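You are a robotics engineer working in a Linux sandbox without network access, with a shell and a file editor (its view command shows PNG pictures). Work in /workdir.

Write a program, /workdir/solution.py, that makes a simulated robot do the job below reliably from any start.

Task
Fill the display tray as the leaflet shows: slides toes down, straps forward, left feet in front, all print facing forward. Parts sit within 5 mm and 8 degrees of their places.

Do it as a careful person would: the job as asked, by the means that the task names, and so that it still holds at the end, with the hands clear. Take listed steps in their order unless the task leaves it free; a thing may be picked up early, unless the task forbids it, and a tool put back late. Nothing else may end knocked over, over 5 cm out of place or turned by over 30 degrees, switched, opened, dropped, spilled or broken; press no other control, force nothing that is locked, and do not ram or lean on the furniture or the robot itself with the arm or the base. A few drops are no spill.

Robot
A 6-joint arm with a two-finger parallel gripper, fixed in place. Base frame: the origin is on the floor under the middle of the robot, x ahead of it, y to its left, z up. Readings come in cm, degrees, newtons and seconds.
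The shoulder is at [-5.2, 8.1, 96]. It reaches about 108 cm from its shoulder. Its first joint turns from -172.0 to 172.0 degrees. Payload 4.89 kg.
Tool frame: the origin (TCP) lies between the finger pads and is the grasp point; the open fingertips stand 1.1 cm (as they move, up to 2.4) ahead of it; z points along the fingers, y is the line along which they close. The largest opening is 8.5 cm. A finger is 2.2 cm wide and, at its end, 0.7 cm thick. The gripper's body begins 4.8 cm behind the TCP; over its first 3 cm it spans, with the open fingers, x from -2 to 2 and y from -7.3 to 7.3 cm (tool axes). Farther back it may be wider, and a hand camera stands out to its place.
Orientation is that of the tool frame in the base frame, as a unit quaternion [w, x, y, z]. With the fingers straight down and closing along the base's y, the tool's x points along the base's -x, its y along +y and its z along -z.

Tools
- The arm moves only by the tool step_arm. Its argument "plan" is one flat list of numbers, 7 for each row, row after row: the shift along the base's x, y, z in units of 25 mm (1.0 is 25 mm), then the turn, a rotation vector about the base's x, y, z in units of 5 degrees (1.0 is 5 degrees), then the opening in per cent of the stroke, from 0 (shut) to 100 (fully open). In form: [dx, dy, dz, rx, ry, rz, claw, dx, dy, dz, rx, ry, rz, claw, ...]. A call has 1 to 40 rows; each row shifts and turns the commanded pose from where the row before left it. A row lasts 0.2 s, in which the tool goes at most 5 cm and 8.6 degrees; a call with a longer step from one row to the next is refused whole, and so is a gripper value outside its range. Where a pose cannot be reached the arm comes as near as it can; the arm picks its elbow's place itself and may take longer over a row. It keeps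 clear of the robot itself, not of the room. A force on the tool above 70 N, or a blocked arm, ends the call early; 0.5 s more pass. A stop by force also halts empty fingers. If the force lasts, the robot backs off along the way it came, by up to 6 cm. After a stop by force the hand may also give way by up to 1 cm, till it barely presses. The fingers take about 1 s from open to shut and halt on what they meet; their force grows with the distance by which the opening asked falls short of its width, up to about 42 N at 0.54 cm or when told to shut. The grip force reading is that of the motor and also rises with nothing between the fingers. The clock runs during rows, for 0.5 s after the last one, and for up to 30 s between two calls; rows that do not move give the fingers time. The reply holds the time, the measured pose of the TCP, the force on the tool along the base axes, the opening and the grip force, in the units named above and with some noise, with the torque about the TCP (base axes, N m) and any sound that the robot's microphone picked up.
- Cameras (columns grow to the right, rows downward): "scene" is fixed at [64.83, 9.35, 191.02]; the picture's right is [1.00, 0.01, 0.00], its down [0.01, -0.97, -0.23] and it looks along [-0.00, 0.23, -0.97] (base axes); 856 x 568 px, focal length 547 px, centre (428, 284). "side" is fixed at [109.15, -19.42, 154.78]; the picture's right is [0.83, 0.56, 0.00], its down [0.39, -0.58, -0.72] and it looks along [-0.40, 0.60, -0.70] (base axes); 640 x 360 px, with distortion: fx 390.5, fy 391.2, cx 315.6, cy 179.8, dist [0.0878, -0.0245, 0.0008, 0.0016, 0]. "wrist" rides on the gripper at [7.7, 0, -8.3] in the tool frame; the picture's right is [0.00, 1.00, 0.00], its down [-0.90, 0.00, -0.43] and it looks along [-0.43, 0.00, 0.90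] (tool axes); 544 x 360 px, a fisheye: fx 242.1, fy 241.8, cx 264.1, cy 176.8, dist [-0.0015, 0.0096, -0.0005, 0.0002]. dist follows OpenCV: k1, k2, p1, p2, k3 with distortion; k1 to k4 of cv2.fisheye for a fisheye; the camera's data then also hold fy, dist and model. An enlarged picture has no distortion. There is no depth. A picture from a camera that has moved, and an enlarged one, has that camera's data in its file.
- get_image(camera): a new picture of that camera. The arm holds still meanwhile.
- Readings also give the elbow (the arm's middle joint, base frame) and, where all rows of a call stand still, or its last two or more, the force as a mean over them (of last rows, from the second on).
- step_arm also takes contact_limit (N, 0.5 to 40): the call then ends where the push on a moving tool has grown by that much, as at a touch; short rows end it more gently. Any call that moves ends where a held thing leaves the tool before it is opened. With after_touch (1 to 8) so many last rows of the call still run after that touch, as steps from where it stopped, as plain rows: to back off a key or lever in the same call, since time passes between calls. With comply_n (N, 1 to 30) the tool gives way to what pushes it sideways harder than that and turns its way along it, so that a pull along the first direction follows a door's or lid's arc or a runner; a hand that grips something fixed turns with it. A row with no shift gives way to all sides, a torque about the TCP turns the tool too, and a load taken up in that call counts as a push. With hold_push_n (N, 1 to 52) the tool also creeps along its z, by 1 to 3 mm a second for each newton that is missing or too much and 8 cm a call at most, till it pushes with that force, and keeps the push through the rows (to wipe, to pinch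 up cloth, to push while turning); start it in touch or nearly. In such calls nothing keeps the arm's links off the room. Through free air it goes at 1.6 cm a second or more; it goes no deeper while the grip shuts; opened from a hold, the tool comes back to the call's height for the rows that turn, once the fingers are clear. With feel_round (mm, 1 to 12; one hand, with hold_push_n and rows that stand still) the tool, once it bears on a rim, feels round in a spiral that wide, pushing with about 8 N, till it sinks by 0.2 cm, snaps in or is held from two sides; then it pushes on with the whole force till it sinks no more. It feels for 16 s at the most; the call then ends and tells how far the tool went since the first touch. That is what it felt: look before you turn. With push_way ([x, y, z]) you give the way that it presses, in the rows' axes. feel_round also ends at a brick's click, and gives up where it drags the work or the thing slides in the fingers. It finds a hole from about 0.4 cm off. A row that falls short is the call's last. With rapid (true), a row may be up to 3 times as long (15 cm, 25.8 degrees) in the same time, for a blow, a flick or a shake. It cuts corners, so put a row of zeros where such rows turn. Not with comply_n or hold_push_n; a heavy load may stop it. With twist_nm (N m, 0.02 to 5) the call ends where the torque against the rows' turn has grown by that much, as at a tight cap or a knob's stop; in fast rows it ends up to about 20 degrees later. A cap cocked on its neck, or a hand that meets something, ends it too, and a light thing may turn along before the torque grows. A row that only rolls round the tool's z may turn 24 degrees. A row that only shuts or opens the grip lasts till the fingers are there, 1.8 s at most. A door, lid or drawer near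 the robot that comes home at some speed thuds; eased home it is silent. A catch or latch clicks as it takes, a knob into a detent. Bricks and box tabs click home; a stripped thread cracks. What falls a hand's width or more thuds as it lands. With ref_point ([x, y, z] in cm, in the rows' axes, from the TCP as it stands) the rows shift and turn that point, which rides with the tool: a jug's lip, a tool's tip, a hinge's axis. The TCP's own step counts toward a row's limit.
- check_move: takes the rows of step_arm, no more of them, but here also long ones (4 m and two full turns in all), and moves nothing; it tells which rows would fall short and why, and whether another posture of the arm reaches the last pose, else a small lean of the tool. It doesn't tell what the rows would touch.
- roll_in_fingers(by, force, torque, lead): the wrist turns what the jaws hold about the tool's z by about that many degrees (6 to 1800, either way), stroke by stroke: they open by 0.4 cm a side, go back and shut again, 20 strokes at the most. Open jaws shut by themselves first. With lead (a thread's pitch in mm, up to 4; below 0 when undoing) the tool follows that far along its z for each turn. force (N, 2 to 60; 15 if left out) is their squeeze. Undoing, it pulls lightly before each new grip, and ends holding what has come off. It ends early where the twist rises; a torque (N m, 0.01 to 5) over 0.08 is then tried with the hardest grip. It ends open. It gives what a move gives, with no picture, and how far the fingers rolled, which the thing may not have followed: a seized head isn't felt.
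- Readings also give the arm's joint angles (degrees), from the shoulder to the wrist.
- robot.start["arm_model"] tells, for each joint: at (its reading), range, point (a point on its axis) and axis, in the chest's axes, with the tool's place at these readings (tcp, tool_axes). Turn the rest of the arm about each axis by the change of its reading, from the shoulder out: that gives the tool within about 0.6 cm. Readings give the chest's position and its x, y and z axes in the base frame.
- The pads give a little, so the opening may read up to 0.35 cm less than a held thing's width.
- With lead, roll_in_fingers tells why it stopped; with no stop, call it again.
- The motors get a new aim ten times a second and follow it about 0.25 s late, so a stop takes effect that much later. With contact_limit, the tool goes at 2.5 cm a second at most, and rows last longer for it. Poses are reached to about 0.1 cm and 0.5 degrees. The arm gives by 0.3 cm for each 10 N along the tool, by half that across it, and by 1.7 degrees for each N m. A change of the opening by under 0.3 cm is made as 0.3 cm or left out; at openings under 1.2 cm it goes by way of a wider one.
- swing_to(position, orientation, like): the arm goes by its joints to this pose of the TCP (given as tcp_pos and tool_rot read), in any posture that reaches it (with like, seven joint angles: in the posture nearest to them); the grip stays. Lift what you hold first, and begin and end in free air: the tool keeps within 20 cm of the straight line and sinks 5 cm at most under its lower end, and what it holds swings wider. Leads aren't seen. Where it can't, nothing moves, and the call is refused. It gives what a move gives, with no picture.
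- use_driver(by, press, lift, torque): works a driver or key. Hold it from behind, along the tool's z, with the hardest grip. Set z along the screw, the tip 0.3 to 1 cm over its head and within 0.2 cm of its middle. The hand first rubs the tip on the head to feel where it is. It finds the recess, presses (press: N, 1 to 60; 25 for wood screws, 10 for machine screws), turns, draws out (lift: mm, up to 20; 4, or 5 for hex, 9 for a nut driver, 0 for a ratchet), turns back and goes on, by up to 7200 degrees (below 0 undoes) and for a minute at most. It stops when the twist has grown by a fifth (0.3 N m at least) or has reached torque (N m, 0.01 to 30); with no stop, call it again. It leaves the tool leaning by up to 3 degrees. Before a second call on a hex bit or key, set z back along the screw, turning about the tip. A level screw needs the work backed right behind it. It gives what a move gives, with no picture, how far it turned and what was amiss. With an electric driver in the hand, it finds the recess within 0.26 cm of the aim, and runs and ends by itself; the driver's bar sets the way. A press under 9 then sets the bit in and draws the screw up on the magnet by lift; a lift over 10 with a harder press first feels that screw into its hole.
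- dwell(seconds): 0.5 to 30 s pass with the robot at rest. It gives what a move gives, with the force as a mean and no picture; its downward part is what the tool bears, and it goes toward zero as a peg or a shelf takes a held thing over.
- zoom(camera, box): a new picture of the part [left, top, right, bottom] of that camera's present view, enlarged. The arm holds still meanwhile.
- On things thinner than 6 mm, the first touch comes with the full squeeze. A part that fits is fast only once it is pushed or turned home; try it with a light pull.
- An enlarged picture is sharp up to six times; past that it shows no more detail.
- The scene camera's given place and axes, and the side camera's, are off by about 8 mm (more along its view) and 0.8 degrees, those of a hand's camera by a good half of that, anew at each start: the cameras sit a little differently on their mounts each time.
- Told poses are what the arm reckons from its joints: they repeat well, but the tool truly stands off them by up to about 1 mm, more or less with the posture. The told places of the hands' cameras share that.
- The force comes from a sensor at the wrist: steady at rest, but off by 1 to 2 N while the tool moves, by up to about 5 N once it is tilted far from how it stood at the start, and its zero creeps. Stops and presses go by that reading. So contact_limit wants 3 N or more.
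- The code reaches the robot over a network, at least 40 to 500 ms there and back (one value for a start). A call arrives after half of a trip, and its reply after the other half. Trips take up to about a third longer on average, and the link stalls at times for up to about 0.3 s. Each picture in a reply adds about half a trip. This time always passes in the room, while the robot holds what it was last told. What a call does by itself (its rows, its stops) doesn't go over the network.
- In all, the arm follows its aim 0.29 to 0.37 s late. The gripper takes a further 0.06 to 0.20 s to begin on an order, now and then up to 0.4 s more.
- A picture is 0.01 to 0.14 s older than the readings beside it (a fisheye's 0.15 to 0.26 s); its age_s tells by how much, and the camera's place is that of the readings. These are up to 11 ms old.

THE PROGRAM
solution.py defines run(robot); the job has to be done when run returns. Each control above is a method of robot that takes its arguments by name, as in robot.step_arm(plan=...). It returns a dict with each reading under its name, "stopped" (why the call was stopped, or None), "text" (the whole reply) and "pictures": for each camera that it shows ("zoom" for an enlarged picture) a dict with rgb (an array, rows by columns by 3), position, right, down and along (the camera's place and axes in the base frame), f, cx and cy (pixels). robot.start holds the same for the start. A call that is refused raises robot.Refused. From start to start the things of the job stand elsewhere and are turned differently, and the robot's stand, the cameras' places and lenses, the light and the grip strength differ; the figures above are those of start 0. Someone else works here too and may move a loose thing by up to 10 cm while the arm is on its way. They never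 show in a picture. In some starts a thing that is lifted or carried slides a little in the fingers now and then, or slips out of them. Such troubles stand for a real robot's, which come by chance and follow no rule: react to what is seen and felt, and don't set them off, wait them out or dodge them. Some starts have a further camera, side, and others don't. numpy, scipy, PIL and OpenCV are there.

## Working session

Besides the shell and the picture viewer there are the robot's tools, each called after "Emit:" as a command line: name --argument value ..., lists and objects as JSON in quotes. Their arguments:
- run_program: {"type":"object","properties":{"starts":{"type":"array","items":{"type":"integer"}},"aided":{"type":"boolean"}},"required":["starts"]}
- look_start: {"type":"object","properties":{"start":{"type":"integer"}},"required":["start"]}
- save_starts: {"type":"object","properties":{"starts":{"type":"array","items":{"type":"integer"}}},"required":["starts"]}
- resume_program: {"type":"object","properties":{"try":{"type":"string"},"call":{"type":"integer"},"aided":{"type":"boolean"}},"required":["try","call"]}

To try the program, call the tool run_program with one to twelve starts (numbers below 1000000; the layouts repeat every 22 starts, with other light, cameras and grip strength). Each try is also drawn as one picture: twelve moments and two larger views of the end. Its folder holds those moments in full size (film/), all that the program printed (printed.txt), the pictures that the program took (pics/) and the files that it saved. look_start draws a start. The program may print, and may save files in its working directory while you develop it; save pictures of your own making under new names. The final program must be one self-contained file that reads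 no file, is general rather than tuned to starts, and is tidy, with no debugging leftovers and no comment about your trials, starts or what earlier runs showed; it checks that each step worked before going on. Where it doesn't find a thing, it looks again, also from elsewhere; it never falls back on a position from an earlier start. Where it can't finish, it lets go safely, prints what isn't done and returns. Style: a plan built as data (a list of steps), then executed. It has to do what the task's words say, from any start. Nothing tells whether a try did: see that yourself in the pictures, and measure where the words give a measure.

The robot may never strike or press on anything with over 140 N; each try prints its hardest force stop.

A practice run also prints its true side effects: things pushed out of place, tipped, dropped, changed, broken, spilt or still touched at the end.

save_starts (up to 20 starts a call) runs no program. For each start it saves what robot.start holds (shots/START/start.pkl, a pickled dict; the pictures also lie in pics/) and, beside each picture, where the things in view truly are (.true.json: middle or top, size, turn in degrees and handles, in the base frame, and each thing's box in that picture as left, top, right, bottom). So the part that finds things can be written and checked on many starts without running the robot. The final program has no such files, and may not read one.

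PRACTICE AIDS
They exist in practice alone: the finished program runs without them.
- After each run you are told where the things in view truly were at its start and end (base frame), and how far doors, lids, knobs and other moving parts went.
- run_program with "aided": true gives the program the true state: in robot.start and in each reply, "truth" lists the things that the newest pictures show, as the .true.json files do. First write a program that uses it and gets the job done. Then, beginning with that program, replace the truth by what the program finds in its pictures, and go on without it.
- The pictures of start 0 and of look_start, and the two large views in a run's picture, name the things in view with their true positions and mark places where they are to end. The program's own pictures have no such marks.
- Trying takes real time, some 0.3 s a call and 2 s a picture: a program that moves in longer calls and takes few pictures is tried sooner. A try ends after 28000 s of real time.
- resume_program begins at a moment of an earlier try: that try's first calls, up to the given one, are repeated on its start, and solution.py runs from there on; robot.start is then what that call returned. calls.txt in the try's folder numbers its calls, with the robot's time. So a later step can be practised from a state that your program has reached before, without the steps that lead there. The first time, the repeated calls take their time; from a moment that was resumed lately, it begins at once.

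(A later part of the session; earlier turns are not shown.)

```bash
cd /workdir; sed -n 1,400p src/e_parts.py
```

```text
# ---------------------------------------------------------------------------------------- the tray

def yaw_of(pose):
    return bearing(pose[:3, 0])


def on_table(pose):
    return shift(*at(pose)[:2], TABLE) @ turn(Z, yaw_of(pose))


def face_grip(x, depth, flip=0, lean=0, tilt=0):
    """The tool's pose on an upright flat thing, with the pads on its faces, depth under its top.

    The tool leans within the thing's plane, and tilts out of it.
    """
    tool = shift(x, 0, -depth) @ DOWN @ turn(Z, flip) @ shift(z=-fingertip(0.3))
    return about((x, 0, 0.9 - depth), turn(Y, lean) @ turn(X, tilt)) @ tool


def tipped(pose, pivot, grip, spare=0.5):
    """The pose of an upright thing, tipped forward about a point as far as the arm's reach asks."""
    poses = [pose @ about(pivot, turn(X, angle)) for angle in range(40)]
    return next((pose for pose in poses if solve_arm(pose @ grip)[1] >= spare), poses[-1])


class Tray(Thing):
    def __init__(self, cell):
        super().__init__(cell, *TRAY_WALLS)

    def look(self, azimuth, pitch, distance, radius, roll=0.0, spot=(0, 0, RIM)):
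        return self.cell.look(apply(self.pose, spot), yaw_of(self.pose) + 90 + azimuth, pitch, distance, radius, roll)

    def sight(self, view):
        """Take the tray's rough pose from a wide view. Returns whether it shows there."""
        view.camera.balance([view])
        middle = at(view.pose) + view.pose[:3, 2] * (TABLE - at(view.pose)[2]) / view.pose[2, 2]
        (score, pose), = scan([view], TRAY_PATTERN, middle, 55, bearing(outward(middle)) + np.arange(-180, 0, 4), 0.6)
        self.locate(pose)
        return score > 0.4

    def calibrate(self):
        """Learn from several views of the tray how the hand's camera is mounted. Returns the views if they fit."""
        camera = self.cell.wrist
        views = [self.look(azimuth, pitch, distance, 20, roll) for azimuth, pitch, distance, roll in
                 ((0, 35, 36, 0), (0, 5, 32, 0), (0, 12, 32, -80), (-70, 35, 32, 0), (70, 35, 32, 0))]
        camera.balance(views)
        (_, pose), = scan(views, TRAY_PATTERN, at(self.pose), 12, yaw_of(self.pose) + np.arange(-20, 21, 2), 0.3)
        error = np.zeros(6)
        for cues, reaches in ((tray_outline, (1.5, 1, 0.6, 0.4, 0.3)), (tray_rim, (0.25, 0.2, 0.15, 0.1, 0.1, 0.1))):
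            numbers, share = adjust(views, cues, lambda v, view: inv(view.told @ nudge(error + v[6:])) @ pose @ nudge(v),
                                    ON_TABLE + (0.5, 0.5, 0.9, 0.6, 0.6, 0.6), reaches)
            pose, error = pose @ nudge(numbers), error + numbers[6:]
        self.locate(pose)
        if share > 0.45:
            camera.error = error
            return views

    def track(self, *views):
        """Bring the pose up to date. Returns False if the tray is not about where it was."""
        riders = [thing for thing in self.cell.things if thing.base in (self, self.cell.arm)]
        boxes = [box for thing in riders for box in thing.boxes(self.pose)]
        rough = fit(views, unhidden(tray_outline, boxes), self.pose, (0.5, 0.5, 0, 0, 0, 2), (0.8, 0.5, 0.3))[0]
        pose, share = max((fit(views, unhidden(tray_rim, boxes), start, (0.2, 0.2, 0, 0, 0, 1), (0.25, 0.15, 0.1, 0.1))
                           for start in (self.pose, rough)), key=share_of)
        if share > 0.3:
            self.locate(pose)
        return share > 0.3

    def find(self):
        """Look where the tray was last seen, then round that place from other sides."""
        if self.track(self.look(0, 5, 30, 19)):
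            return
        last = self.pose
        for azimuth in (0, 40, -40):
            views = [self.look(azimuth, pitch, 44, 30) for pitch in (5, 35)]
            for _, pose in scan(views, TRAY_PATTERN, at(last), 22, yaw_of(last) + np.arange(-46, 47, 2), 0.3, 2):
                self.locate(fit(views, tray_outline, pose, ON_TABLE, (1.5, 1, 0.6))[0])
                if self.track(self.look(0, 5, 30, 19)):
                    return
                self.locate(last)
        raise Trouble("the tray is not to be found")

    def views(self, angles, distance, radius, spot=(0, 0, RIM)):
        """Views of a spot of the tray, with the tray's pose brought up to date."""
        for _ in range(2):
            views = [self.look(*pair, distance, radius, spot=spot) for pair in angles]
            if self.track(*views):
                break
            self.find()
        return views

    def drag(self, way):
        """Take the tray by its front wall and slide it over the table."""
        cell, wall = self.cell, shift(0, WALL / 2 - TRAY_Y, RIM) @ face_grip(0, 2.2)
        cell.travel(shift(z=5) @ self.pose @ wall, 2.4)
        if not self.track(cell.snap(apply(self.pose, (0, 0, RIM)), 25)) or cell.lower(self.pose @ wall) > 0.5:
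            raise Trouble("the fingers did not get onto the tray's wall")
        cell.arm.grip(0)
        cell.go(straight(cell.arm.pose, shift(*way) @ cell.arm.pose, 0.4))
        self.locate(shift(*way) @ self.pose)
        cell.arm.grip(2.4)
        cell.rise(6)
        self.find()


# --------------------------------------------------------------------------------------- the parts

@dataclass(eq=False)
class Hold:
    """A way to take a part: the tool's pose in the part's frame, the opening, and the part's width there."""
    pose: np.ndarray
    gap: float
    width: float = 0.3
    cost: float = 0.0


class Part(Thing):
    """A thing that is found, taken, put on its seat and looked at there.

    One that has fallen, or is not found where it should be, is astray: it is sought in any pose,
    and picked up by whichever of its holds the hand has room for.
    """

    stages = ()                                  # paths of (height over the seat, aim behind it), each after a look
    aims = ((0, 0), (0, 0), (-0.1, 0), (0.1, 0))  # further behind and aside, try by try
    release = 1.5                                # by how much the fingers open there
    ends = (-1, 0.5)                             # between which heights over its end the last path has to stop
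    tolerance = (0.45, 0.45, 0.5, 7, 7, 7)       # along and about its own axes
    least_share = 0.33                           # of its edges, that has to show on the seat
    lying = np.eye(4)                            # how it is best laid on the table
    sag = 1.2                                    # how much higher than planned the table may keep the fingers

    def __init__(self, cell, name, seat, *bounds):
        super().__init__(cell, *bounds)
        self.name, self.tray, self.seat = name, cell.tray, seat
        self.middle = (self.bounds.min((0, 1)) + self.bounds.max((0, 1))) / 2
        self.home = self.hold = None             # where it stood when it was taken, and by which hold
        self.ready = False                       # whether it can go to its seat as it is held
        self.astray = self.done = False
        self.tried = []                          # tool poses that it was sought with in vain, or picked up with astray

    @property
    def grip(self):
        return inv(self.local)

    @property
    def target(self):
        return self.tray.pose @ self.seat

    def locate(self, pose, base=None, astray=False):
        super().locate(pose, base)
        self.astray = astray

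    def ease(self):
        return 0.0

    def advance(self):
        """Take the next step toward the seat. Returns whether the part sits well."""
        if self.astray:
            self.rescue()
        elif self.base is None:
            self.take()
        elif self.base is not self.tray and self.ready:
            self.put()
        elif self.base is not self.tray:
            self.set_down()
        elif not self.sits() and not self.astray:
            self.mend()
        return self.done

    def find(self):
        """Look where the part was last seen, then wider and from other sides."""
        if self.pose is not None and self.examine(self.pose):
            return
        for views in self.cell.lookouts(self):
            if any(self.examine(pose) for pose in self.candidates(views)):
                return
        self.astray = self.pose is not None
        raise Trouble("it is not to be found")

    def approach(self, tool, gap):
        """Come in along the fingers, gently."""
        arm, start = self.cell.arm, drawn_in(tool @ shift(z=-5), 0.5)
        self.cell.travel(start, gap)
        arm.follow(straight(start, tool, 0.5), touch=6)
        if norm(at(arm.pose) - at(tool)) > 0.6:
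            arm.follow(straight(arm.pose, start, 1.0))
            raise Trouble("the fingers met something on their way to it")

    def seize(self, hold, ready):
        self.hold, self.ready = hold, ready
        self.locate(self.pose, self.cell.arm)
        self.cell.arm.grip(0)

    def goal(self, height, behind=0.0, aside=0.0):
        """The tool's pose that has the held part this far over and behind its seat, and along its own x."""
        return shift(*(height * Z + behind * self.tray.pose[:3, 1])) @ self.target @ shift(aside) @ self.grip

    @property
    def entry(self):
        return self.goal(*self.stages[0][0])

    def bring(self):
        self.cell.travel(drawn_in(self.entry, 0.5))

    def put(self):
        """Lower the part to its seat. Where it catches, lift it, look again and aim a little differently."""
        self.bring()
        for aim in self.aims:
            if all(self.feed(stage, *aim) for stage in self.stages):
                return self.let_go(self.target, self.tray)
            self.cell.rise(max(0, (at(self.entry) - at(self.cell.arm.pose))[2]), 1.0)
        self.ready = False
        raise Trouble("it catches on its way in")

    def feed(self, stage, further, aside):
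        self.align()
        start, *path = (self.goal(height, behind + further, aside) for height, behind in stage)
        self.cell.arm.settle(start)
        low, high = self.ends if stage is self.stages[-1] else Part.ends
        return low < self.cell.lower(*path) < high

    def let_go(self, pose, base=None):
        self.cell.arm.grip(self.hold.width + self.release)
        self.locate(pose, base)
        self.cell.rise(6.5)

    def judge(self, views):
        """Measure the part on its seat, and note whether it sits well. Returns its pose and the share that shows."""
        pose, share = self.measure(views)
        error = inv(self.target) @ pose
        self.done = share > self.least_share and all(abs(np.r_[at(error), rotation_vector(error)]) < self.tolerance)
        return pose, share

    def sits(self):
        """Look at the part on its seat, and tell whether it sits well."""
        spot = np.maximum(at(self.seat), (-99, -99, RIM))
        pose, share = self.judge(self.tray.views(self.checks, 28, 18, spot))
        if self.done or share > (0.7 if self.astray else self.least_share):
            self.locate(pose, self.tray)
        else:
            self.locate(self.pose, astray=True)
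        return self.done

    def seize_seated(self):
        hold = max(self.mendings, key=lambda hold: reachable(self.pose @ hold.pose, 0))
        self.approach(self.pose @ hold.pose, hold.gap)
        self.seize(hold, True)

    def mend(self):
        """Lift out a part that is only nearly seated, to put it in again."""
        self.seize_seated()
        self.cell.rise(self.stages[0][0][0], 1.0)

    def rescue(self):
        """See whether the part has fallen onto its seat or back to where it stood. If not, seek it and pick it up."""
        def near(pose):
            return pose is not None and norm((at(pose) - at(self.pose))[:2]) < 8

        if near(self.target):
            self.sits()
        if not self.astray or near(self.home) and self.examine(self.home):
            return
        self.hunt()
        if self.lies_well() and self.examine(on_table(self.pose)):
            return
        hold, tool = self.best_hold()
        self.tried.append(tool)
        self.approach(tool, hold.gap)
        self.seize(hold, False)
        self.cell.rise(4, 0.5)

    def lies_well(self):
        return False

    def hunt(self):
        """Find the part round the place where it was lost, however it lies."""
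        cell, size = self.cell, norm(self.bounds.max((0, 1)) - self.middle)
        seeds = [shift(z=-share * self.height_at(self.pose)) @ self.pose for share in (0, 0.4, 0.8, 1.2)]
        spot = np.r_[apply(self.pose, self.middle)[:2], TABLE + 5]
        flips = [about(self.middle, turn(*flip)) for flip in ((X, 0), (X, 180), (Y, 180), (Z, 180), (Y, 90), (Y, -90))]
        boxes = cell.obstacles(self)
        decoys = [box for part in cell.parts.values() if part is not self and part.pose is not None
                  and self.colour and part.colour == self.colour for box in part.boxes()]
        for azimuths, distance, radius in (((-100, -45, 0, 45, 100), 40, 24), ((-70, 0, 20, 70), 48, 40)):
            wide = cell.look_about(spot, azimuths, 40, distance, radius)
            for rough in Hunt(self.appearance, wide, boxes, decoys).best(seeds, 2):
                views = cell.look_about(apply(rough, self.middle), (80, 10, 0, -80), 42, 20 + size, 3 + 1.2 * size)
                hunt = Hunt(self.appearance, views, boxes, decoys)
                poses = hunt.best([rough @ flip for flip in flips], 3)
                fits = [fit(views, unhidden(self.loose_cues, cell.obstacles(self, seen_from=pose)), pose, (1, 1, 1, 8, 8, 8))
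                        for pose in [rough, *poses[1:]] + [poses[0] @ flip for flip in flips]]
                pose, share = max(fits, key=lambda item: item[1] + hunt.score(item[0][None])[0])
                if share > 0.45 and hunt.score(pose[None])[0] > 0.1:
                    return self.locate(pose, astray=True)
        raise Trouble("it is not to be found")

    def leaves_room(self, grip, gap):
        """Whether the open hand stays clear of the part itself."""
        balls = hand_balls(gap)
        return all(distance_to(apply(grip, balls[:, :3]), [(np.eye(4), *box) for box in self.bounds]) > balls[:, 3])

    def times_tried(self, tool):
        return sum(norm(at(tool) - at(other)) < 3 and tool[:3, 2] @ other[:3, 2] > 0.9 for other in self.tried)

    def best_hold(self):
        """The hold for which the hand has most room, and the tool's pose for it."""
        cell, options = self.cell, []
        for hold in self.holds:
            tool = self.pose @ hold.pose
            if tool[2, 2] > -0.25 or not reachable(tool) or (rise := dip(tool, hold.gap, hold.width)) > self.sag:
                continue
            tool = shift(z=rise) @ tool
            options.append((hold.cost + 0.6 * (1 + tool[2, 2]) + 0.3 * rise + 0.5 * self.times_tried(tool), hold, tool))
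        best = (-99, None, None)
        for cost, hold, tool in sorted(options, key=lambda option: option[0]):
            if 0.8 - cost > best[0]:
                way = [tool @ shift(z=-back) for back in (0, 2.5, 5)] + [shift(z=4) @ tool @ shift(z=-5)]
                room = min(0.8, *(cell.room(drawn_in(pose, 0.5), hold.gap, self) for pose in way))
                if room > -0.6 and room - cost > best[0]:
                    best = (room - cost, hold, tool)
        if best[1] is None:
            raise Trouble("the hand has no room to take it")
        return best[1:]

    def laid(self, grip):
        """The ways to lay the part down from this grip, the truest first; from a slanting one it topples flat."""
        poses = [turn(axis, angle) @ self.lying @ shift(*-self.middle)
                 for angle in (0, 25, -25, 50, -50, 65, -65) for axis in (X, Y)]
        return [(k, pose) for k, pose in enumerate(poses) if k != 1 and (pose @ grip)[2, 2] < -0.3]

    def rest(self):
        """A pose on bare table in which the hand can leave the part."""
        spots = self.cell.bare_spots(self)
        for (_, laid), spot in product(self.laid(self.grip), spots[::1 + len(spots) // 600]):
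            pose = shift(z=-self.height_at(spot @ laid)) @ spot @ laid
            rise = dip(pose @ self.grip, self.hold.gap)
            if rise < 1.5 and self.cell.room(shift(z=rise) @ pose @ self.grip, self.hold.gap) > 1.5:
                return shift(z=rise) @ pose
        raise Trouble("there is no room to lay it down")

    def lay(self, pose):
        cell = self.cell
        cell.travel(drawn_in(shift(z=4) @ pose @ self.grip, 0.5))
        cell.lower(pose @ self.grip, limit=4)
        cell.arm.grip(self.hold.gap)
        self.locate(pose)
        cell.go([drawn_in(tool, 0.5) for tool in straight(cell.arm.pose, cell.arm.pose @ shift(z=-6), 1.5)])


class Upright(Part):
    """A flat part that stands upright in a holder and is pinched by its faces."""

    checks = ((0, 5), (25, 45))
    play = (0.05, 0.2, 0.05, 0, 0.3, 0.5)        # how far it may seem to lie off its grip

    def __init__(self, cell, name, seat, holder, *bounds):
        super().__init__(cell, name, seat, *bounds)
        self.holder, self.half, self.height = holder, self.bounds[..., 0].max(), -self.bounds[..., 2].min()

    def take(self):
        self.find()
        cell, grip, self.home = self.cell, self.usual.pose, self.pose
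        fingers = at(grip @ shift(z=fingertip(0.3)))
        cell.travel(tipped(shift(z=4.5) @ self.pose, fingers, grip) @ grip, self.usual.gap)
        view = cell.snap(at(self.pose), 9)
        pose, share = fit([view], self.cues, self.pose, (0.1, 0.5, 0, 0, 0, 1), (0.4, 0.3, 0.2, 0.12))
        if share < 0.4:
            raise Trouble("it has moved")
        if cell.lower(tipped(pose, fingers, grip) @ grip) > 0.5:
            raise Trouble("the fingers met something over it")
        self.locate(tipped(pose, (0, -1.8, TABLE - at(pose)[2]), grip, 1.3))
        cell.go(straight(cell.arm.pose, self.pose @ grip, 0.5, 1.5))
        self.seize(self.usual, True)
        cell.go(straight(cell.arm.pose, cell.arm.pose @ shift(z=-3), 1.0))

    def seize(self, hold, ready):
        """The pads turn the part square to themselves, and bring it to the middle."""
        super().seize(hold, ready)
        across = max(self.local[:3, :2].T, key=lambda axis: abs(axis[1]))
        axis = np.cross(across * np.sign(across[1]), Y)
        self.local = about((0, 0, 1.5), turn(unit(axis), np.degrees(np.arcsin(norm(axis))))) @ self.local
        self.local[1, 3] = 0

    def align(self):
        """Measure the held part and the tray in one picture, so that the camera's errors cancel."""
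        view = self.cell.snap(at(self.pose) - self.height * Z, 30)
        if not self.tray.track(view):
            raise Trouble("the tray has moved")
        local, share = fit([view], self.cues, self.local, self.play, (0.3, 0.2, 0.12, 0.08), held=True)
        self.local = local if share > 0.4 else self.local


# --------------------------------------------------------------------------------------- the cards

class Card(Upright):
    colour, sag, ends, least_share = None, 0.15, (-1, 3), 0.47
    aims = ((0, 0), (0, 0.25), (0, -0.25), (-0.1, 0), (0.1, 0))
```

```bash
cd /workdir; sed -n 400,720p src/e_parts.py
```

```text
    aims = ((0, 0), (0, 0.25), (0, -0.25), (-0.1, 0), (0.1, 0))

    def __init__(self, cell, name, seat, holder, ring, slots, front=None):
        half, _, bottom = ring[2]
        super().__init__(cell, name, seat, holder, ((-half, -0.2, bottom), (half, 0.2, 0)))
        self.appearance, self.loose_cues = card_appearance(ring, slots, front), card_cues(ring, slots, bool(front))
        self.footprint, self.mendings = (2 * half + 2, 5), [self.usual]

    def stand(self, pose):
        self.locate(pose)
        self.holder.locate(on_table(pose))

    def measure(self, views):
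        return fit(views, self.seated_cues, self.target, (0.5, 0.5, 0.5, 4, 4, 4))

    def rim(self, side):
        """The middle of the edge that lies this many degrees round from the top, half its length, and the way across."""
        half, across = (self.half, self.height) if side % 180 == 0 else (self.height / 2, 2 * self.half)
        return shift(z=-self.height / 2) @ turn(Y, side) @ shift(z=across / 2), half, across

    @cached_property
    def holds(self):
        holds = []
        for side in (0, 90, -90, 180):
            rim, half, _ = self.rim(side)
            for x, flip, lean, tilt in product(span(1.9 - half, half - 1.9, 3.6), (0, 180), (0, 25, -25, 45, -45),
                                               (0, 18, -18, 35, -35)):
                pose, gap = rim @ face_grip(x, 1.9, flip, lean, tilt), 1.7 + abs(tilt) / 40
                if self.leaves_room(pose, gap):
                    holds.append(Hold(pose, gap, cost=abs(side) / 400 + abs(x) / 50 + abs(lean) / 300 + abs(tilt) / 70))
        return holds

    def held_side(self):
        """The edge over which the fingers reach."""
        def remoteness(side):
            tool = inv(self.rim(side)[0]) @ self.grip @ shift(z=fingertip(0.3))
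            return 3 * tool[2, 2] - at(tool)[2] + abs(side) / 150
        return min((0, 90, -90, 180), key=remoteness)

    def set_down(self):
        """Stand the card on the table and slide the loosened fingers along its edge: to the corner that is nearer
        the top or, on the top edge, to the usual hold."""
        if self.symmetric and self.local[1, 1] < 0:
            self.local = self.local @ turn(Z, 180)
        cell, side = self.cell, self.held_side()
        rim, half, across = self.rim(side)
        flip, way = 180 * (self.local[1, 1] < 0), -np.sign(side)
        x, depth = (way * (half - 1.9), 1.9) if side else self.pinch
        level, askew, final = (rim @ face_grip(x, depth, flip, *angles) for angles in ((0, 0), (0, 32), (45 * way, 0)))
        path, stand = straight(self.grip, level, 0.8, 4), shift(z=across) @ inv(rim)
        spot = next((spot for spot in cell.bare_spots(self) if all(
            cell.room(shift(z=z) @ spot @ stand @ tool, 2.5) > 2 for tool in (self.grip, level, askew, final) for z in (0, 7)
        )), None)
        if spot is None:
            raise Trouble("there is no room to stand it")
        cell.travel(shift(z=7) @ spot @ stand @ self.grip)
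        if cell.lower(shift(z=-0.5) @ spot @ stand @ self.grip, limit=9) > 5:
            raise Trouble("it met something over the table")
        cell.arm.grip(1.3)
        self.locate(spot @ stand, astray=True)
        cell.go([self.pose @ tool for tool in path])
        cell.arm.grip(2.5)
        cell.go(straight(cell.arm.pose, self.pose @ askew, 0.8, 4))
        self.locate(spot @ shift(self.sight_standing(spot, stand)) @ stand, astray=True)
        cell.go(straight(cell.arm.pose, self.pose @ final, 0.8, 4))
        self.seize(self.usual, not side)
        cell.rise(3)

    def sight_standing(self, spot, stand):
        """How far along its lower edge the card stands from the spot. It may lean between the open fingers."""
        view = self.cell.snap(apply(self.cell.arm.pose, (4, 0, 6)), 12)

        def fitted(guess):
            numbers, share = adjust([view], self.loose_cues, lambda v, _: inv(view.pose) @ spot @ nudge(guess + v) @ stand,
                                    (0.7, 0.4, 0, 3, 0, 3), (0.7, 0.5, 0.3, 0.2, 0.12, 0.12))
            return share, guess[0] + numbers[0]

        share, offset = max(map(fitted, grid(span(-2, 2, 0.8), [0], [0], (-4, 0, 4), [0], [0])))
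        return offset if share > 0.4 else 0


class Divider(Card):
    symmetric = True

    def __init__(self, cell, name, seat, holder, half, slots):
        super().__init__(cell, name, seat @ shift(z=FLOOR + DIVIDER_HEIGHT), holder, card_ring(half, DIVIDER_HEIGHT, 0), slots)
        self.cues, self.seated_cues = divider_cues(half), divider_cues(half, 2)

    def examine(self, pose):
        views = [self.cell.look(at(pose) - Z, yaw_of(pose) + azimuth, *rest) for azimuth, *rest in self.looks]
        (_, pose), = scan(views, divider_pattern(self.half), at(pose), 1.6, yaw_of(pose) + span(-4, 4, 0.5), 0.07)
        pose, share = fit(views, self.cues, pose @ shift(z=STAND + self.height), (1, 1, 0, 0, 0, 3),
                          (0.5, 0.3, 0.2, 0.12, 0.12))
        if share > 0.6:
            self.stand(pose)
        return share > 0.6


class LongDivider(Divider):
    looks = ((90, 40, 27, 17), (90, 0, 27, 17))
    pinch = (3.4, 2.5)
    usual = Hold(face_grip(*pinch), 2.5)
    stages = ([(11.4, 0), (6.6, 0)], [(6.6, 0), (-0.1, 0)])
    tolerance = (0.45, 0.45, 0.5, 5, 1.5, 1.5)

    def __init__(self, cell, name, stand):
        super().__init__(cell, name, shift(0, DIVIDER_Y), stand, LONG, LONG_SLOTS)

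    def candidates(self, views):
        found = scan(views, divider_pattern(LONG), at(self.tray.pose), 35, np.arange(180), 0.14, 3)
        return [pose @ turn(Z, 0 if pose[:3, 1] @ outward(at(pose)) > 0 else 180) @ shift(z=STAND + self.height)
                for _, pose in found]


class ShortDivider(Divider):
    looks = ((-80, 35, 24, 11), (0, 5, 22, 11))
    pinch = (-2.5, 2.2)
    usual = Hold(face_grip(*pinch), 1.8)
    stages = ([(11.4, 0), (-0.1, 0)],)

    def __init__(self, cell, name, column, rack):
        super().__init__(cell, name, shift(column * COLUMN, DIVIDER_Y) @ turn(Z, 90), rack, SHORT, SHORT_SLOTS)
        self.in_rack = shift(0, -column * RACK_PITCH, STAND + DIVIDER_HEIGHT)

    def racked(self):
        return [part for part in self.cell.parts.values()
                if isinstance(part, ShortDivider) and part.base is None and (part is self or not part.astray)]

    def candidates(self, views):
        pattern = divider_pattern(SHORT, [at(part.in_rack)[1] for part in self.racked()])
        yaws = yaw_of(self.tray.pose) + np.arange(-10, 150, 2)
        return [pose @ self.in_rack for _, pose in scan(views, pattern, at(self.tray.pose), 60, yaws, 0.14, 3)]

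    def stand(self, pose):
        self.holder.locate(pose @ inv(self.in_rack))
        for part in self.racked():
            part.locate(self.holder.pose @ part.in_rack)


class Header(Card):
    symmetric, pinch = False, (0, 2.8)
    usual = Hold(face_grip(*pinch), 4.0)
    cues = seated_cues = staticmethod(header_cues)
    tolerance = (0.45, 0.7, 0.45, 5, 3, 3)
    stages = ([(8, -0.2), (5.0, -0.2)], [(5.0, 0.08), (-0.7, 0.08)])
    aims, ends = ((0, 0), (0, 0), (-0.15, 0), (0, 0.25), (0, -0.25)), (0.15, 3.5)

    def __init__(self, cell, name, stand):
        super().__init__(cell, name, shift(0, SLOT_Y, SLOT_FLOOR + HEADER_HEIGHT), stand,
                         card_ring(HEADER, HEADER_HEIGHT, 1.3), [], HEADER_FRONT)

    def candidates(self, views):
        found = scan(views, HEADER_PATTERN, at(self.tray.pose), 40, yaw_of(self.tray.pose) + np.arange(-70, 70, 2), 0.3)
        return [pose @ shift(z=STAND + self.height) for _, pose in found]

    def examine(self, pose):
        views = [self.cell.look(at(pose) - 5 * Z, yaw_of(pose) + azimuth, pitch, 34, 19)
                 for azimuth, pitch in ((75, 50), (110, 25))]
        (_, pose), = scan(views, HEADER_PATTERN, at(pose), 3, yaw_of(pose) + span(-6, 6, 1), 0.2)
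        pose, share = fit(views, header_cues, pose @ shift(z=STAND + self.height), (1, 1, 0.1, 2, 0, 4),
                          (1, 0.7, 0.5, 0.3, 0.2, 0.12))
        if share > 0.55:
            self.stand(pose)
        return share > 0.55

    def reached(self, foot, spare=0.5):
        """The tool's pose that has the card's lower edge at foot, with the card tipped as far as the reach asks."""
        return tipped(foot @ shift(z=self.height), -self.height * Z, self.grip, spare) @ self.grip

    def goal(self, *aim):
        return self.reached(super().goal(*aim) @ self.local @ shift(z=-self.height))

    def feed(self, stage, *aim):
        """A card that has slid down in the fingers meets the wall in front of its slot early, and so shows how far."""
        fed = super().feed(stage, *aim)
        slid = at(inv(self.target) @ self.pose)[2] - (RIM - SLOT_FLOOR)
        if not fed and stage is self.stages[0] and slid < 2.3:
            self.local = self.local @ shift(z=-slid)
        return fed

    def bring(self):
        """Lift the card and come in from behind, over the back wall."""
        end = self.target @ shift(0, 0.2, 8.8 - self.height)
        foot = self.pose @ shift(z=-self.height)
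        if apply(inv(end), at(foot))[1] < -2 or norm((at(foot) - at(self.home))[:2]) > 25:
            foot = end @ shift(0, 4, 2)
            self.cell.travel(self.reached(foot, 0.8))
        start = shift(z=at(foot)[2] - TABLE) @ on_table(foot)
        above = shift(z=max(0, at(end)[2] - at(start)[2])) @ start
        self.cell.go([self.reached(foot, 0.8) for foot in straight(start, above, 1.5) + straight(above, end, 1.5, 3)])


# --------------------------------------------------------------------------------------- the clips

def end_grip(height, width, tilt=0, flip=0):
    """Across a clip's width, with the fingertips at this height, and the tool tilted toward the front."""
    tool = shift(z=height) @ DOWN @ turn(Z, 90 + flip) @ shift(z=-fingertip(width))
    return Hold(about((0, 0, height + 0.6), turn(X, tilt)) @ tool, width + 1.4, width)


class Rail(Thing):
    """The clips sit in a row on its blade, with the star at the right end."""

    def __init__(self, cell):
        super().__init__(cell, ((-14, -2, 0), (14, 2, 1)), ((-14, -0.4, 0), (14, 0.4, CLIP_ON_RAIL)))

    def inspect(self):
        """Look along the rail, and lay it through the clips. Returns the view, and their rough poses by colour."""
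        view = self.cell.look(at(self.pose) + 3 * Z, yaw_of(self.pose) + 90, 45, 26, 19)
        yaws = yaw_of(self.pose) + span(-24, 24, 6)
        found = {colour: pose for colour in (*COLUMNS, "red") for score, pose in
                 scan([view], clip_pattern(colour), at(self.pose), 16, yaws, 0.15) if score > 0.6}
        if "red" in found:
            ways = [-apply(inv(found["red"]), at(pose)) for pose in found.values()]
            way = max((way for way in ways if way[0] > 8 and abs(bearing(way)) < 15), key=norm, default=X)
            self.locate(found["red"] @ turn(Z, bearing(way)) @ shift(-2 * RAIL_PITCH))
        return view, found


class Clip(Upright):
    usual = Hold(face_grip(0, 0.75), 2.4, 0.7)
    mendings = [end_grip(-CLIP_BLOCK - 0.05, 2 * CLIP_HALF, 0, flip) for flip in (0, 180)]
    across = (-1.8, 2 * CLIP_HALF)               # where, and how wide, it is taken when it lies astray
    stages = ([(3.4, -0.3), (2.15, -0.3), (2.15, 0.12), (1.3, 0.12)],)
    checks, ends, release = ((0, 50),), (-1, 0.3), 0.6
    play = (0.04, 0.2, 0.6, 0, 6, 1)
    lying, footprint = turn(X, -90), (10, 10)

    def __init__(self, cell, name, colour, seat, rail):
        body = np.vstack(clip_parts(colour))
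        super().__init__(cell, name, seat @ shift(z=CLIP_BLOCK), rail, (body.min(0), body.max(0)))
        self.colour, self.appearance = colour, clip_appearance(colour)
        self.cues = self.loose_cues = clip_cues(colour)

    def candidates(self, views):
        yaws = yaw_of(self.tray.pose) + np.arange(-90, 90, 10)
        (_, star), = scan(views, clip_pattern("red"), at(self.tray.pose), 45, yaws, 0.2)
        self.holder.locate(star @ shift(-2 * RAIL_PITCH))
        return [star @ shift(z=CLIP_ON_RAIL)]

    def stand(self, pose):
        self.locate(pose)

    def examine(self, _):
        """Look for the clip along the rail."""
        view, found = self.holder.inspect()
        if (pose := found.get(self.colour)) is None:
            return False
        views = [view, self.cell.look(at(pose) + 4 * Z, yaw_of(pose) + 180, 12, 18, 6)]
        (_, pose), = scan(views, clip_pattern(self.colour), at(pose), 1.5, yaw_of(pose) + span(-9, 9, 3), 0.1)
        pose, share = fit(views, self.cues, pose @ shift(z=CLIP_ON_RAIL), (1, 1, 0, 0, 0, 6),
                          (0.4, 0.3, 0.2, 0.12, 0.12))
        if share > 0.45:
            self.locate(pose)
        return share > 0.45

    def align(self):
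        close = self.cell.snap(at(self.pose) - 2 * Z, 6)
        if not self.tray.track(close, self.cell.snap(at(self.pose), 30)):
            raise Trouble("the tray has moved")
        play = self.play if self.hold is self.usual else (0.05, 0.2, 0.3, 4, 0, 0)
        local, share = fit([close], self.cues, self.local, play, (0.7, 0.4, 0.3, 0.2, 0.12, 0.08), held=True)
        self.local = local if share > 0.4 else self.local

    def measure(self, views):
        return fit(views, lambda eye: [(self.colour, CLIP_FACE)], self.target, (0.7, 0, 0.7, 0, 4, 0),
                   (1.4, 0.8, 0.5, 0.3, 0.2, 0.12))

    def mend(self):
        """A clip that stays high stands on the strap of the slide behind it. Any other is slid along the wall."""
        if at(self.local)[2] > at(self.seat)[2] + 0.3:
            return self.cell.parts[f"{self.colour} left slide"].push_back()
        self.local[2, 3] = at(self.seat)[2]
        self.seize_seated()
        self.cell.lower(self.goal(0), limit=8)
        self.let_go(self.target, self.tray)

    def fits_seat(self, grip):
        return -0.05 < grip[1, 2] < 0.8 and grip[2, 2] < 0

    @cached_property
    def holds(self):
        holds = [end_grip(*self.across, tilt, flip) for tilt in range(-165, 181, 15) for flip in (0, 180)]
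        return [replace(hold, cost=0 if self.fits_seat(hold.pose) else 0.5 + self.laid(hold.pose)[0][0] / 25)
                for hold in holds if self.laid(hold.pose)]

    def seize(self, hold, ready):
        super().seize(hold, self.fits_seat(hold.pose))

    def set_down(self):
        self.lay(self.rest())
        self.astray = True


class Star(Clip):
    """The header leans either way in its slot, so the star's long leg first pushes it to the back."""

    usual = Hold(face_grip(0, -1.4), 2.4, 0.7)
    mendings, mend = [usual], Part.mend
    across = (STAR_MIDDLE - 0.6, 2 * STAR_RADIUS)
    stages = ([(3.4, -0.7), (2.15, -0.7), (2.15, 0.45), (1.0, 0.45), (-0.7, 0.15)],)
    ends, tolerance = (0.3, 1.2), (0.45, 0.7, 0.45, 8, 8, 8)

    def __init__(self, cell, name, rail):
        super().__init__(cell, name, "red", shift(STAR_X, SLOT_Y, SLOT_FLOOR + HEADER_HEIGHT), rail)

    def goal(self, *aim):
        return tipped(super().goal(*aim) @ self.local, -2.2 * Z, self.grip) @ self.grip

    def measure(self, views):
        return fit(views, self.cues, self.target, (0.7, 0.1, 0.7, 0, 4, 0), (1.4, 0.8, 0.5, 0.3, 0.2, 0.12))
```

```bash
cd /workdir; cat src/f_slides.py src/g_job.py
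```

```text
# -------------------------------------------------------------------------------------- the slides

def side_hold(y, tilt, roll, flip, gap, width):
    """Tilted toward the toe and rolled to one side, with the fingers' corners just over the table."""
    axes = turn(Y, roll) @ turn(X, tilt) @ DOWN @ turn(Z, 90 + flip)
    tips = np.vstack([fingertips(gap), fingertips(0.6 * width)])
    pose = axes @ shift(z=-fingertip(0.6 * width))
    return Hold(shift(0, y, 0.3 - apply(pose, tips)[:, 2].min()) @ pose, gap, width)


HEEL_HOLDS = [side_hold(-4.6, tilt, 0, 0, 6.0, 4.3) for tilt in (45, 52, 40)]
CARRY_HOLDS = [side_hold(1.0, tilt, roll, flip, 7.4, 5.55) for roll in (0, 20, -20)
               for tilt in (0, 15, -15, 30, -30, 40, -40) for flip in (0, 180)]


class Slide(Part):
    """A slide is stood up by its heel. Where the hand can't get at the heel, it is first laid elsewhere."""

    stages = ([(16, -0.35), (4, -0.35), (1.8, 0.08), (-0.1, 0.08)],)
    ends, checks, least_share = (-1, 1.6), ((0, 5), (90, 38)), 0.24
    tolerance = (0.42, 0.7, 0.6, 5.5, 8, 6)
    mendings, footprint = HEEL_HOLDS, (7, 16.5)

    def __init__(self, cell, name, colour, foot):
        seat = shift(COLUMNS[colour], SOLE_Y[foot], FLOOR + 7.45) @ turn(X, -90) @ turn(Y, 180)
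        super().__init__(cell, name, seat, ((-2.3, -7.45, 0), (2.3, -1.3, 2)),
                         ((-2.9, -1.3, 0), (2.9, 4.1, 4.8)), ((-2.8, 4.1, 0), (2.8, 7.45, 2.4)))
        self.colour, self.foot, self.appearance = colour, foot, slide_appearance(colour, foot)
        self.cues = self.loose_cues = slide_cues(colour, foot)
        self.spot = None                         # where it is to be laid

    def candidates(self, views):
        found = scan(views, slide_pattern(self.colour), at(self.tray.pose), 60, np.arange(0, 180, 6), 0.4, 3)
        return [pose for score, pose in found if score > 0.5]

    def examine(self, pose):
        """Look at the slide of this colour that lies there, and read which foot it is."""
        view = self.cell.look_down(at(pose) + 2 * Z, 25, 12)
        (score, pose), = scan([view], slide_pattern(self.colour), at(pose), 4, np.arange(0, 180, 5), 0.3)
        pose, _ = max((fit([view], self.cues, pose @ turn(Z, k), ON_TABLE) for k in (0, 180)), key=share_of)
        match = read_foot(view, pose)
        slide = self.cell.parts[f"{self.colour} {max(match, key=match.get)} slide"]
        if score < 0.6 or match[slide.foot] < 0.55:
            return False
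        slide.locate(fit([view], slide.cues, pose, ON_TABLE, (0.3, 0.2, 0.12))[0])
        return slide is self

    def room(self, hold, pose):
        tool = pose @ hold.pose
        room = min(self.cell.room(shift(z=z) @ tool, hold.gap, self) for z in (0, 2.5, 5))
        return min(room, 2) - self.times_tried(tool)

    def ranked(self, holds, pose, least):
        """The holds for which the hand has room, best first."""
        rooms = [min(self.room(hold, pose), 1.2) - 0.01 * k for k, hold in enumerate(holds)]
        return [holds[k] for k in np.argsort(rooms)[::-1] if rooms[k] > least]

    def ease(self):
        if self.pose is None:
            return -99
        return 2 if self.ranked(HEEL_HOLDS, self.pose, 0.5) else min(1, max(self.room(h, self.pose) for h in CARRY_HOLDS))

    def suits(self, spot, holds):
        return any(all(self.room(hold, spot @ turn(Z, swing)) > 1.2 for swing in (-5, 5)) for hold in holds)

    def choose_hold(self):
        """The hold, and the spot to lay the slide on if it can't go to the tray with that hold."""
        for hold in self.ranked(HEEL_HOLDS, self.pose, 0.5):
            return hold, None
        bare = self.cell.bare_spots(self)
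        for least, next_holds in product((0.3, -0.3), (HEEL_HOLDS[:1], CARRY_HOLDS[:2])):
            suits = cache(lambda k: self.suits(bare[k], next_holds))
            for hold, k in product(self.ranked(CARRY_HOLDS, self.pose, least), range(len(bare))):
                if suits(k) and self.room(hold, bare[k]) > 0.8:
                    return hold, bare[k]
        self.astray = True
        raise Trouble("the hand has no room to take it")

    def take(self):
        self.find()
        cell, (hold, self.spot) = self.cell, self.choose_hold()
        cell.travel(drawn_in(shift(z=6) @ self.pose @ hold.pose), hold.gap)
        pose, share = fit([cell.snap(at(self.pose), 12)], self.cues, self.pose, (0.5, 0.5, 0, 0, 0, 3))
        if share < 0.25 or norm(at(pose) - at(self.pose)) > 0.7:
            raise Trouble("it has moved")
        if cell.lower(self.pose @ hold.pose, limit=6) > 0.5:
            self.tried += [self.pose @ hold.pose] * 2
            raise Trouble("the fingers met something over it")
        self.seize(hold, self.spot is None)
        cell.rise(6)
        self.sight()

    def sight(self, radius=12):
        """Measure how the slide, squeezed as it is, lies in the fingers; it may have swung. Returns the view."""
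        view = self.cell.snap(apply(self.pose, (0, 1 + radius - 12, 2)), radius)
        squeeze = self.grip @ np.diag([1, self.cell.arm.width / self.hold.width, 1, 1]) @ self.local
        parts = [apply(squeeze, part) for part in SLIDE_PARTS[self.foot]]

        def fitted(swing, spread=(0.2, 0.6, 0.3, 6, 1, 2)):
            start = about((0, 0, 1.2), turn(Y, swing)) @ self.local
            return fit([view], lambda eye: [(self.colour, outline(parts, eye))], start, spread, held=True)

        local, share = fitted(0, (0.2, 0.6, 0.05, 4, 1, 2))
        if share < 0.65:
            local, share = max(map(fitted, range(-36, 37, 12)), key=share_of)
        if share > 0.5:
            swing, self.local = norm(rotation_vector(local @ self.grip)), local
            if swing > 8:
                self.spot, self.ready = None, self.ready and self.grip[1, 2] > 0.6 and reachable(self.entry)
        return view

    def goal(self, height, behind=0.0, aside=0.0):
        """Near the floor the toe is swung back to the wall. Further forward, the slide would lean, or stop the clip."""
        swing = about((0, -2, 0), turn(X, -3 if height < 3 else 0))
        return super().goal(height, behind, aside) @ self.local @ swing @ self.grip

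    def align(self):
        if not self.tray.track(self.sight(20)):
            raise Trouble("the tray has moved")
        if not self.ready:
            raise Trouble("it has swung in the fingers")

    def set_down(self):
        spot, self.spot = self.spot, None
        self.lay(self.rest() if spot is None else spot)

    def push_back(self):
        """Reach under the seated slide's strap with the shut fingers, and push its sole to the wall behind it."""
        fingers = turn(X, 75) @ DOWN @ turn(Z, 90) @ shift(z=-fingertip(0.3))
        before, behind = (self.target @ shift(0, -0.6, z) @ fingers for z in (2.9, 2.1))
        self.approach(before, 0.3)
        self.cell.lower(behind, limit=6)
        self.cell.go([before, before @ shift(z=-4), before @ shift(z=-8)])

    def lies_well(self):
        return self.pose[2, 2] > 0.97 and at(self.pose)[2] < TABLE + 0.6 and bool(self.ease() > -0.3)

    @cached_property
    def holds(self):
        """Across the heel, the middle and the toe, and across the heel's thickness, from all round."""
        places = [(shift(0, y, 1) @ turn(Y, roll), gap, width, abs(y) / 25 + abs(roll) / 100)
                  for y, gap, width in ((-4.6, 6.0, 4.3), (1.0, 7.4, 5.55), (5.2, 7.2, 5.4)) for roll in (0, 20, -20)]
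        places += [(shift(0, -4.8, 1) @ turn(Y, 90), 4.0, 1.9, 0.3)]
        holds = []
        for (place, gap, width, cost), tilt, flip in product(places, range(0, 360, 15), (0, 180)):
            pose = place @ turn(X, tilt) @ DOWN @ turn(Z, 90 + flip) @ shift(z=0.9 - fingertip(width))
            if self.leaves_room(pose, gap) and self.laid(pose):
                holds.append(Hold(pose, gap, width, cost + self.laid(pose)[0][0] / 12))
        return holds

    def measure(self, views):
        middle = apply(self.seat, (0, 0, 2.36))[:2]

        def cues(eye):
            marks = outline(SLIDE_PARTS[self.foot], eye)
            points, eye = apply(self.seat, marks[:, :3]), apply(self.seat, eye)
            at_rim = points + (eye - points) * np.maximum(RIM - points[:, 2:], 0) / (eye[2] - points[:, 2:])
            return [(self.colour, marks[np.all(abs(at_rim[:, :2] - middle) < (3.1, 2.55), axis=1)])]
        return fit(views, cues, self.target @ shift(z=-0.2), (0.4, 0.3, 0.4, 6, 4, 4), (1, 0.8, 0.5, 0.3, 0.2, 0.12))


# ----------------------------------------------------------------------------------------- the job

class Job(Cell):
    """The tray, the parts and the steps that fill it."""

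    def __init__(self, robot):
        super().__init__(robot)
        self.tray = Tray(self)
        self.unknown = Thing(self, ((-130, -130, 0), (130, 130, 18)))
        self.unknown.locate(shift(z=TABLE))
        self.leaflet = Thing(self, *LEAFLET_BOUNDS)
        self.overview, self.busy_with = [], None
        long_stand, header_stand = (Thing(self, ((-10, -1.8, 0), (10, 1.8, 2.5))) for _ in range(2))
        rack = Thing(self, ((-5.6, -5.4, 0), (5.6, 5.4, 2.5)))
        rail = Rail(self)
        parts = [LongDivider(self, "long divider", long_stand), Header(self, "header", header_stand),
                 Star(self, "star", rail)]
        parts += [ShortDivider(self, f"{side} short divider", column, rack) for side, column in SHORT_SIDES.items()]
        parts += [Slide(self, f"{colour} {foot} slide", colour, foot) for colour in COLUMNS for foot in SOLE_Y]
        parts += [Clip(self, f"{colour} clip", colour, shift(x, WALL / 2 - TRAY_Y, RIM), rail)
                  for colour, x in COLUMNS.items()]
        self.parts = {part.name: part for part in parts}

    def find_tray(self):
        for azimuth in (None, 0, 45, 90, -45, -90):
            if azimuth is None:
                view = self.look_overhead()
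            else:
                view = self.look_down(SHOULDER + 70 * heading(azimuth) - 22 * Z, 48, 40)
            if self.tray.sight(view) and self.tray.sight(self.look_down(at(self.tray.pose), 48, 40)):
                self.overview = self.tray.calibrate()
            if self.overview:
                return
        raise Trouble("the tray is not to be found")

    def look_round(self, azimuth=0, pitch=12):
        return [self.tray.look(azimuth, pitch, 46, 34, spot=(x, 0, 2)) for x in (30, 0, -30)]

    def lookouts(self, part):
        """Fresh sets of views in which to look for a part."""
        if part.pose is not None:
            yield self.look_about(at(on_table(part.pose)), (0, 10), 35, 42, 28)
        for azimuth, pitch in ((0, 12), (25, 35)):
            self.overview = self.look_round(azimuth, pitch)
            yield self.overview

    def survey(self):
        self.overview += self.look_round()
        for name in ("header", "long divider", "middle short divider", "star"):
            self.parts[name].stand(self.parts[name].candidates(self.overview)[0])
        behind, yaws = apply(self.tray.pose, (36, 20, 0)), yaw_of(self.tray.pose) + span(-24, 24, 3)
        self.leaflet.locate(scan(self.overview, LEAFLET_PATTERN, behind, 14, yaws, 0.5)[0][1])
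        self.unknown.locate(None)
        spots = [(slide, pose) for slide in (self.parts[f"{colour} left slide"] for colour in COLUMNS)
                 for pose in slide.candidates(self.overview)[:2]]
        for slide, pose in sorted(spots, key=lambda spot: -bearing(outward(at(spot[1])))):
            slide.examine(pose)
        rail = self.parts["star"].holder
        _, found = rail.inspect()
        for colour in COLUMNS:
            self.parts[f"{colour} clip"].locate(found.get(colour, rail.pose) @ shift(z=CLIP_ON_RAIL))

    def bare_spots(self, part):
        """Poses, nearest first, at which a part's footprint lies on bare table."""
        half, step, centre = 120, 0.5, at(self.tray.pose)
        table = sum(plan_view(self.overview, name, shift(*centre), half, step)[0] for name in ("wood", *COLUMNS))
        taken = cv2.erode(cv2.blur(np.minimum(table, 1).astype(np.float32), (4, 4)), np.ones((4, 4))) < 0.55
        points = centre + step * (grid(range(2 * half + 1), range(2 * half + 1), [half])[:, [1, 0, 2]] - half)
        taken |= distance_to(points + 0.5 * Z, self.obstacles(part)).reshape(taken.shape) < 0.6
        spots, place = [], apply(part.pose, part.middle)
        for swing in range(-165, 181, 15):
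            yaw, footprint = yaw_of(self.tray.pose) + swing, np.zeros((61, 61), np.uint8)
            cv2.fillConvexPoly(footprint, np.int32(cv2.boxPoints(((30.5, 30.5), np.divide(part.footprint, step), yaw))), 1)
            bare = cv2.dilate(taken.astype(np.uint8), footprint, borderValue=1)[::4, ::4] == 0
            spots += [(norm(point - place) + abs(swing) / 8, shift(*point) @ turn(Z, yaw))
                      for point in points.reshape(*taken.shape, 3)[::4, ::4][bare]]
        return [pose for _, pose in sorted(spots, key=lambda item: item[0])]

    def draw_tray_near(self):
        """Slide the tray toward the robot if the header or the star could not be reached in their places."""
        tray, divider = self.tray, self.parts["long divider"]
        for _ in range(3):
            lack = 0.6 - min(solve_arm(shift(z=part.stages[-1][0][0]) @ part.target @ part.usual.pose)[1]
                             for part in (self.parts["header"], self.parts["star"]))
            if lack <= 0:
                return
            boxes, inward = self.obstacles(tray, divider, divider.holder), bearing(-outward(at(tray.pose)))
            points = apply(tray.pose, tray.points(1.5))
            ways = [(lack + 0.4) / np.cos(np.radians(a)) * heading(inward + a) for a in (0, 12, -12, 24, -24)]
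            tray.drag(max(ways, key=lambda way: min(2.5, distance_to(points + way, boxes).min())))
        raise Trouble("the tray stays out of reach")

    def install(self, *names):
        """Put those of these parts in their places that aren't there yet, the easiest first."""
        while waiting := [self.parts[name] for name in names if not self.parts[name].done]:
            if self.busy_with not in waiting:
                self.busy_with = max(waiting, key=lambda part: part.ease())
            if not any(self.busy_with.advance() for _ in range(12)):
                raise Trouble("it does not sit well")
            self.busy_with = None

    def review(self):
        """Look over the filled tray, and mark each part that doesn't seem to sit well as not done."""
        left, above, front, right = self.tray.views(((-90, 38), (0, 5), (0, 50), (90, 38)), 35, 21)
        for part in self.parts.values():
            if not isinstance(part, Divider):
                part.judge([left, above, right] if isinstance(part, Slide) else [above, front])

    def persist(self, action, arguments):
        """Do a step of the plan, and take it up again after each trouble. Returns the last trouble if it fails."""
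        trouble = None
        for _ in range(TRIES):
            try:
                if trouble:
                    self.recover()
                return action(self, *arguments)
            except Trouble as error:
                trouble = f"{self.busy_with.name}: {error}" if self.busy_with else str(error)
        return trouble

    def note_loss(self):
        """Feel whether the fingers still hold their part. If not, it is astray."""
        part = self.held
        if part:
            with suppress(EmptyHand):
                self.arm.grip(0)
                return
            part.locate(part.pose, astray=True)
        self.arm.grip(max(self.arm.gap, min(self.arm.width + 1.5, STROKE)))

    def recover(self):
        """After a trouble: get clear, and find the tray again."""
        self.note_loss()
        self.arm.follow([drawn_in(pose) for pose in straight(self.arm.pose, shift(z=6) @ self.arm.pose, 1.5)], touch=15)
        if self.unknown.pose is None:
            self.tray.find()

    def give_up(self):
        """Set down whatever the fingers hold, on bare table if it can be, and lift the hand clear."""
        self.note_loss()
        if part := self.held:
            with suppress(Trouble):
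                way = next((at(spot) - apply(part.pose, part.middle) for spot in self.bare_spots(part)), np.zeros(3))
                self.travel(drawn_in(shift(*way[:2], 4 - part.height_at(part.pose)) @ self.arm.pose))
            with suppress(Trouble):
                self.lower(shift(z=-part.height_at(part.pose)) @ self.arm.pose)
            part.locate(part.pose)
            self.arm.grip(STROKE)
        with suppress(Trouble):
            self.rise(10)


TRIES = 9
SHORT_DIVIDERS = [f"{side} short divider" for side in SHORT_SIDES]
RIGHT_FEET, LEFT_FEET, CLIPS = ([f"{colour} {kind}" for colour in COLUMNS] for kind in ("right slide", "left slide", "clip"))
PLAN = [
    ("find the tray", Job.find_tray, []),
    ("find the parts", Job.survey, []),
    ("long divider", Job.install, ["long divider"]),
    ("tray within reach", Job.draw_tray_near, []),
    ("short dividers", Job.install, SHORT_DIVIDERS),
    ("right feet in the back row", Job.install, RIGHT_FEET),
    ("left feet in the front row", Job.install, LEFT_FEET),
    ("size clips", Job.install, CLIPS),
    ("header", Job.install, ["header"]),
    ("star", Job.install, ["star"]),
    ("look over the tray", Job.review, []),
    ("put right what has shifted", Job.install, RIGHT_FEET + LEFT_FEET + CLIPS + ["header", "star"]),
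]


def run(robot):
    job = Job(robot)
    for number, (_, action, arguments) in enumerate(PLAN):
        if trouble := job.persist(action, arguments):
            job.give_up()
            print(f"Stopped ({trouble}). Not done: {', '.join(step[0] for step in PLAN[number:])}.")
            return
    print("The tray is filled.")
```

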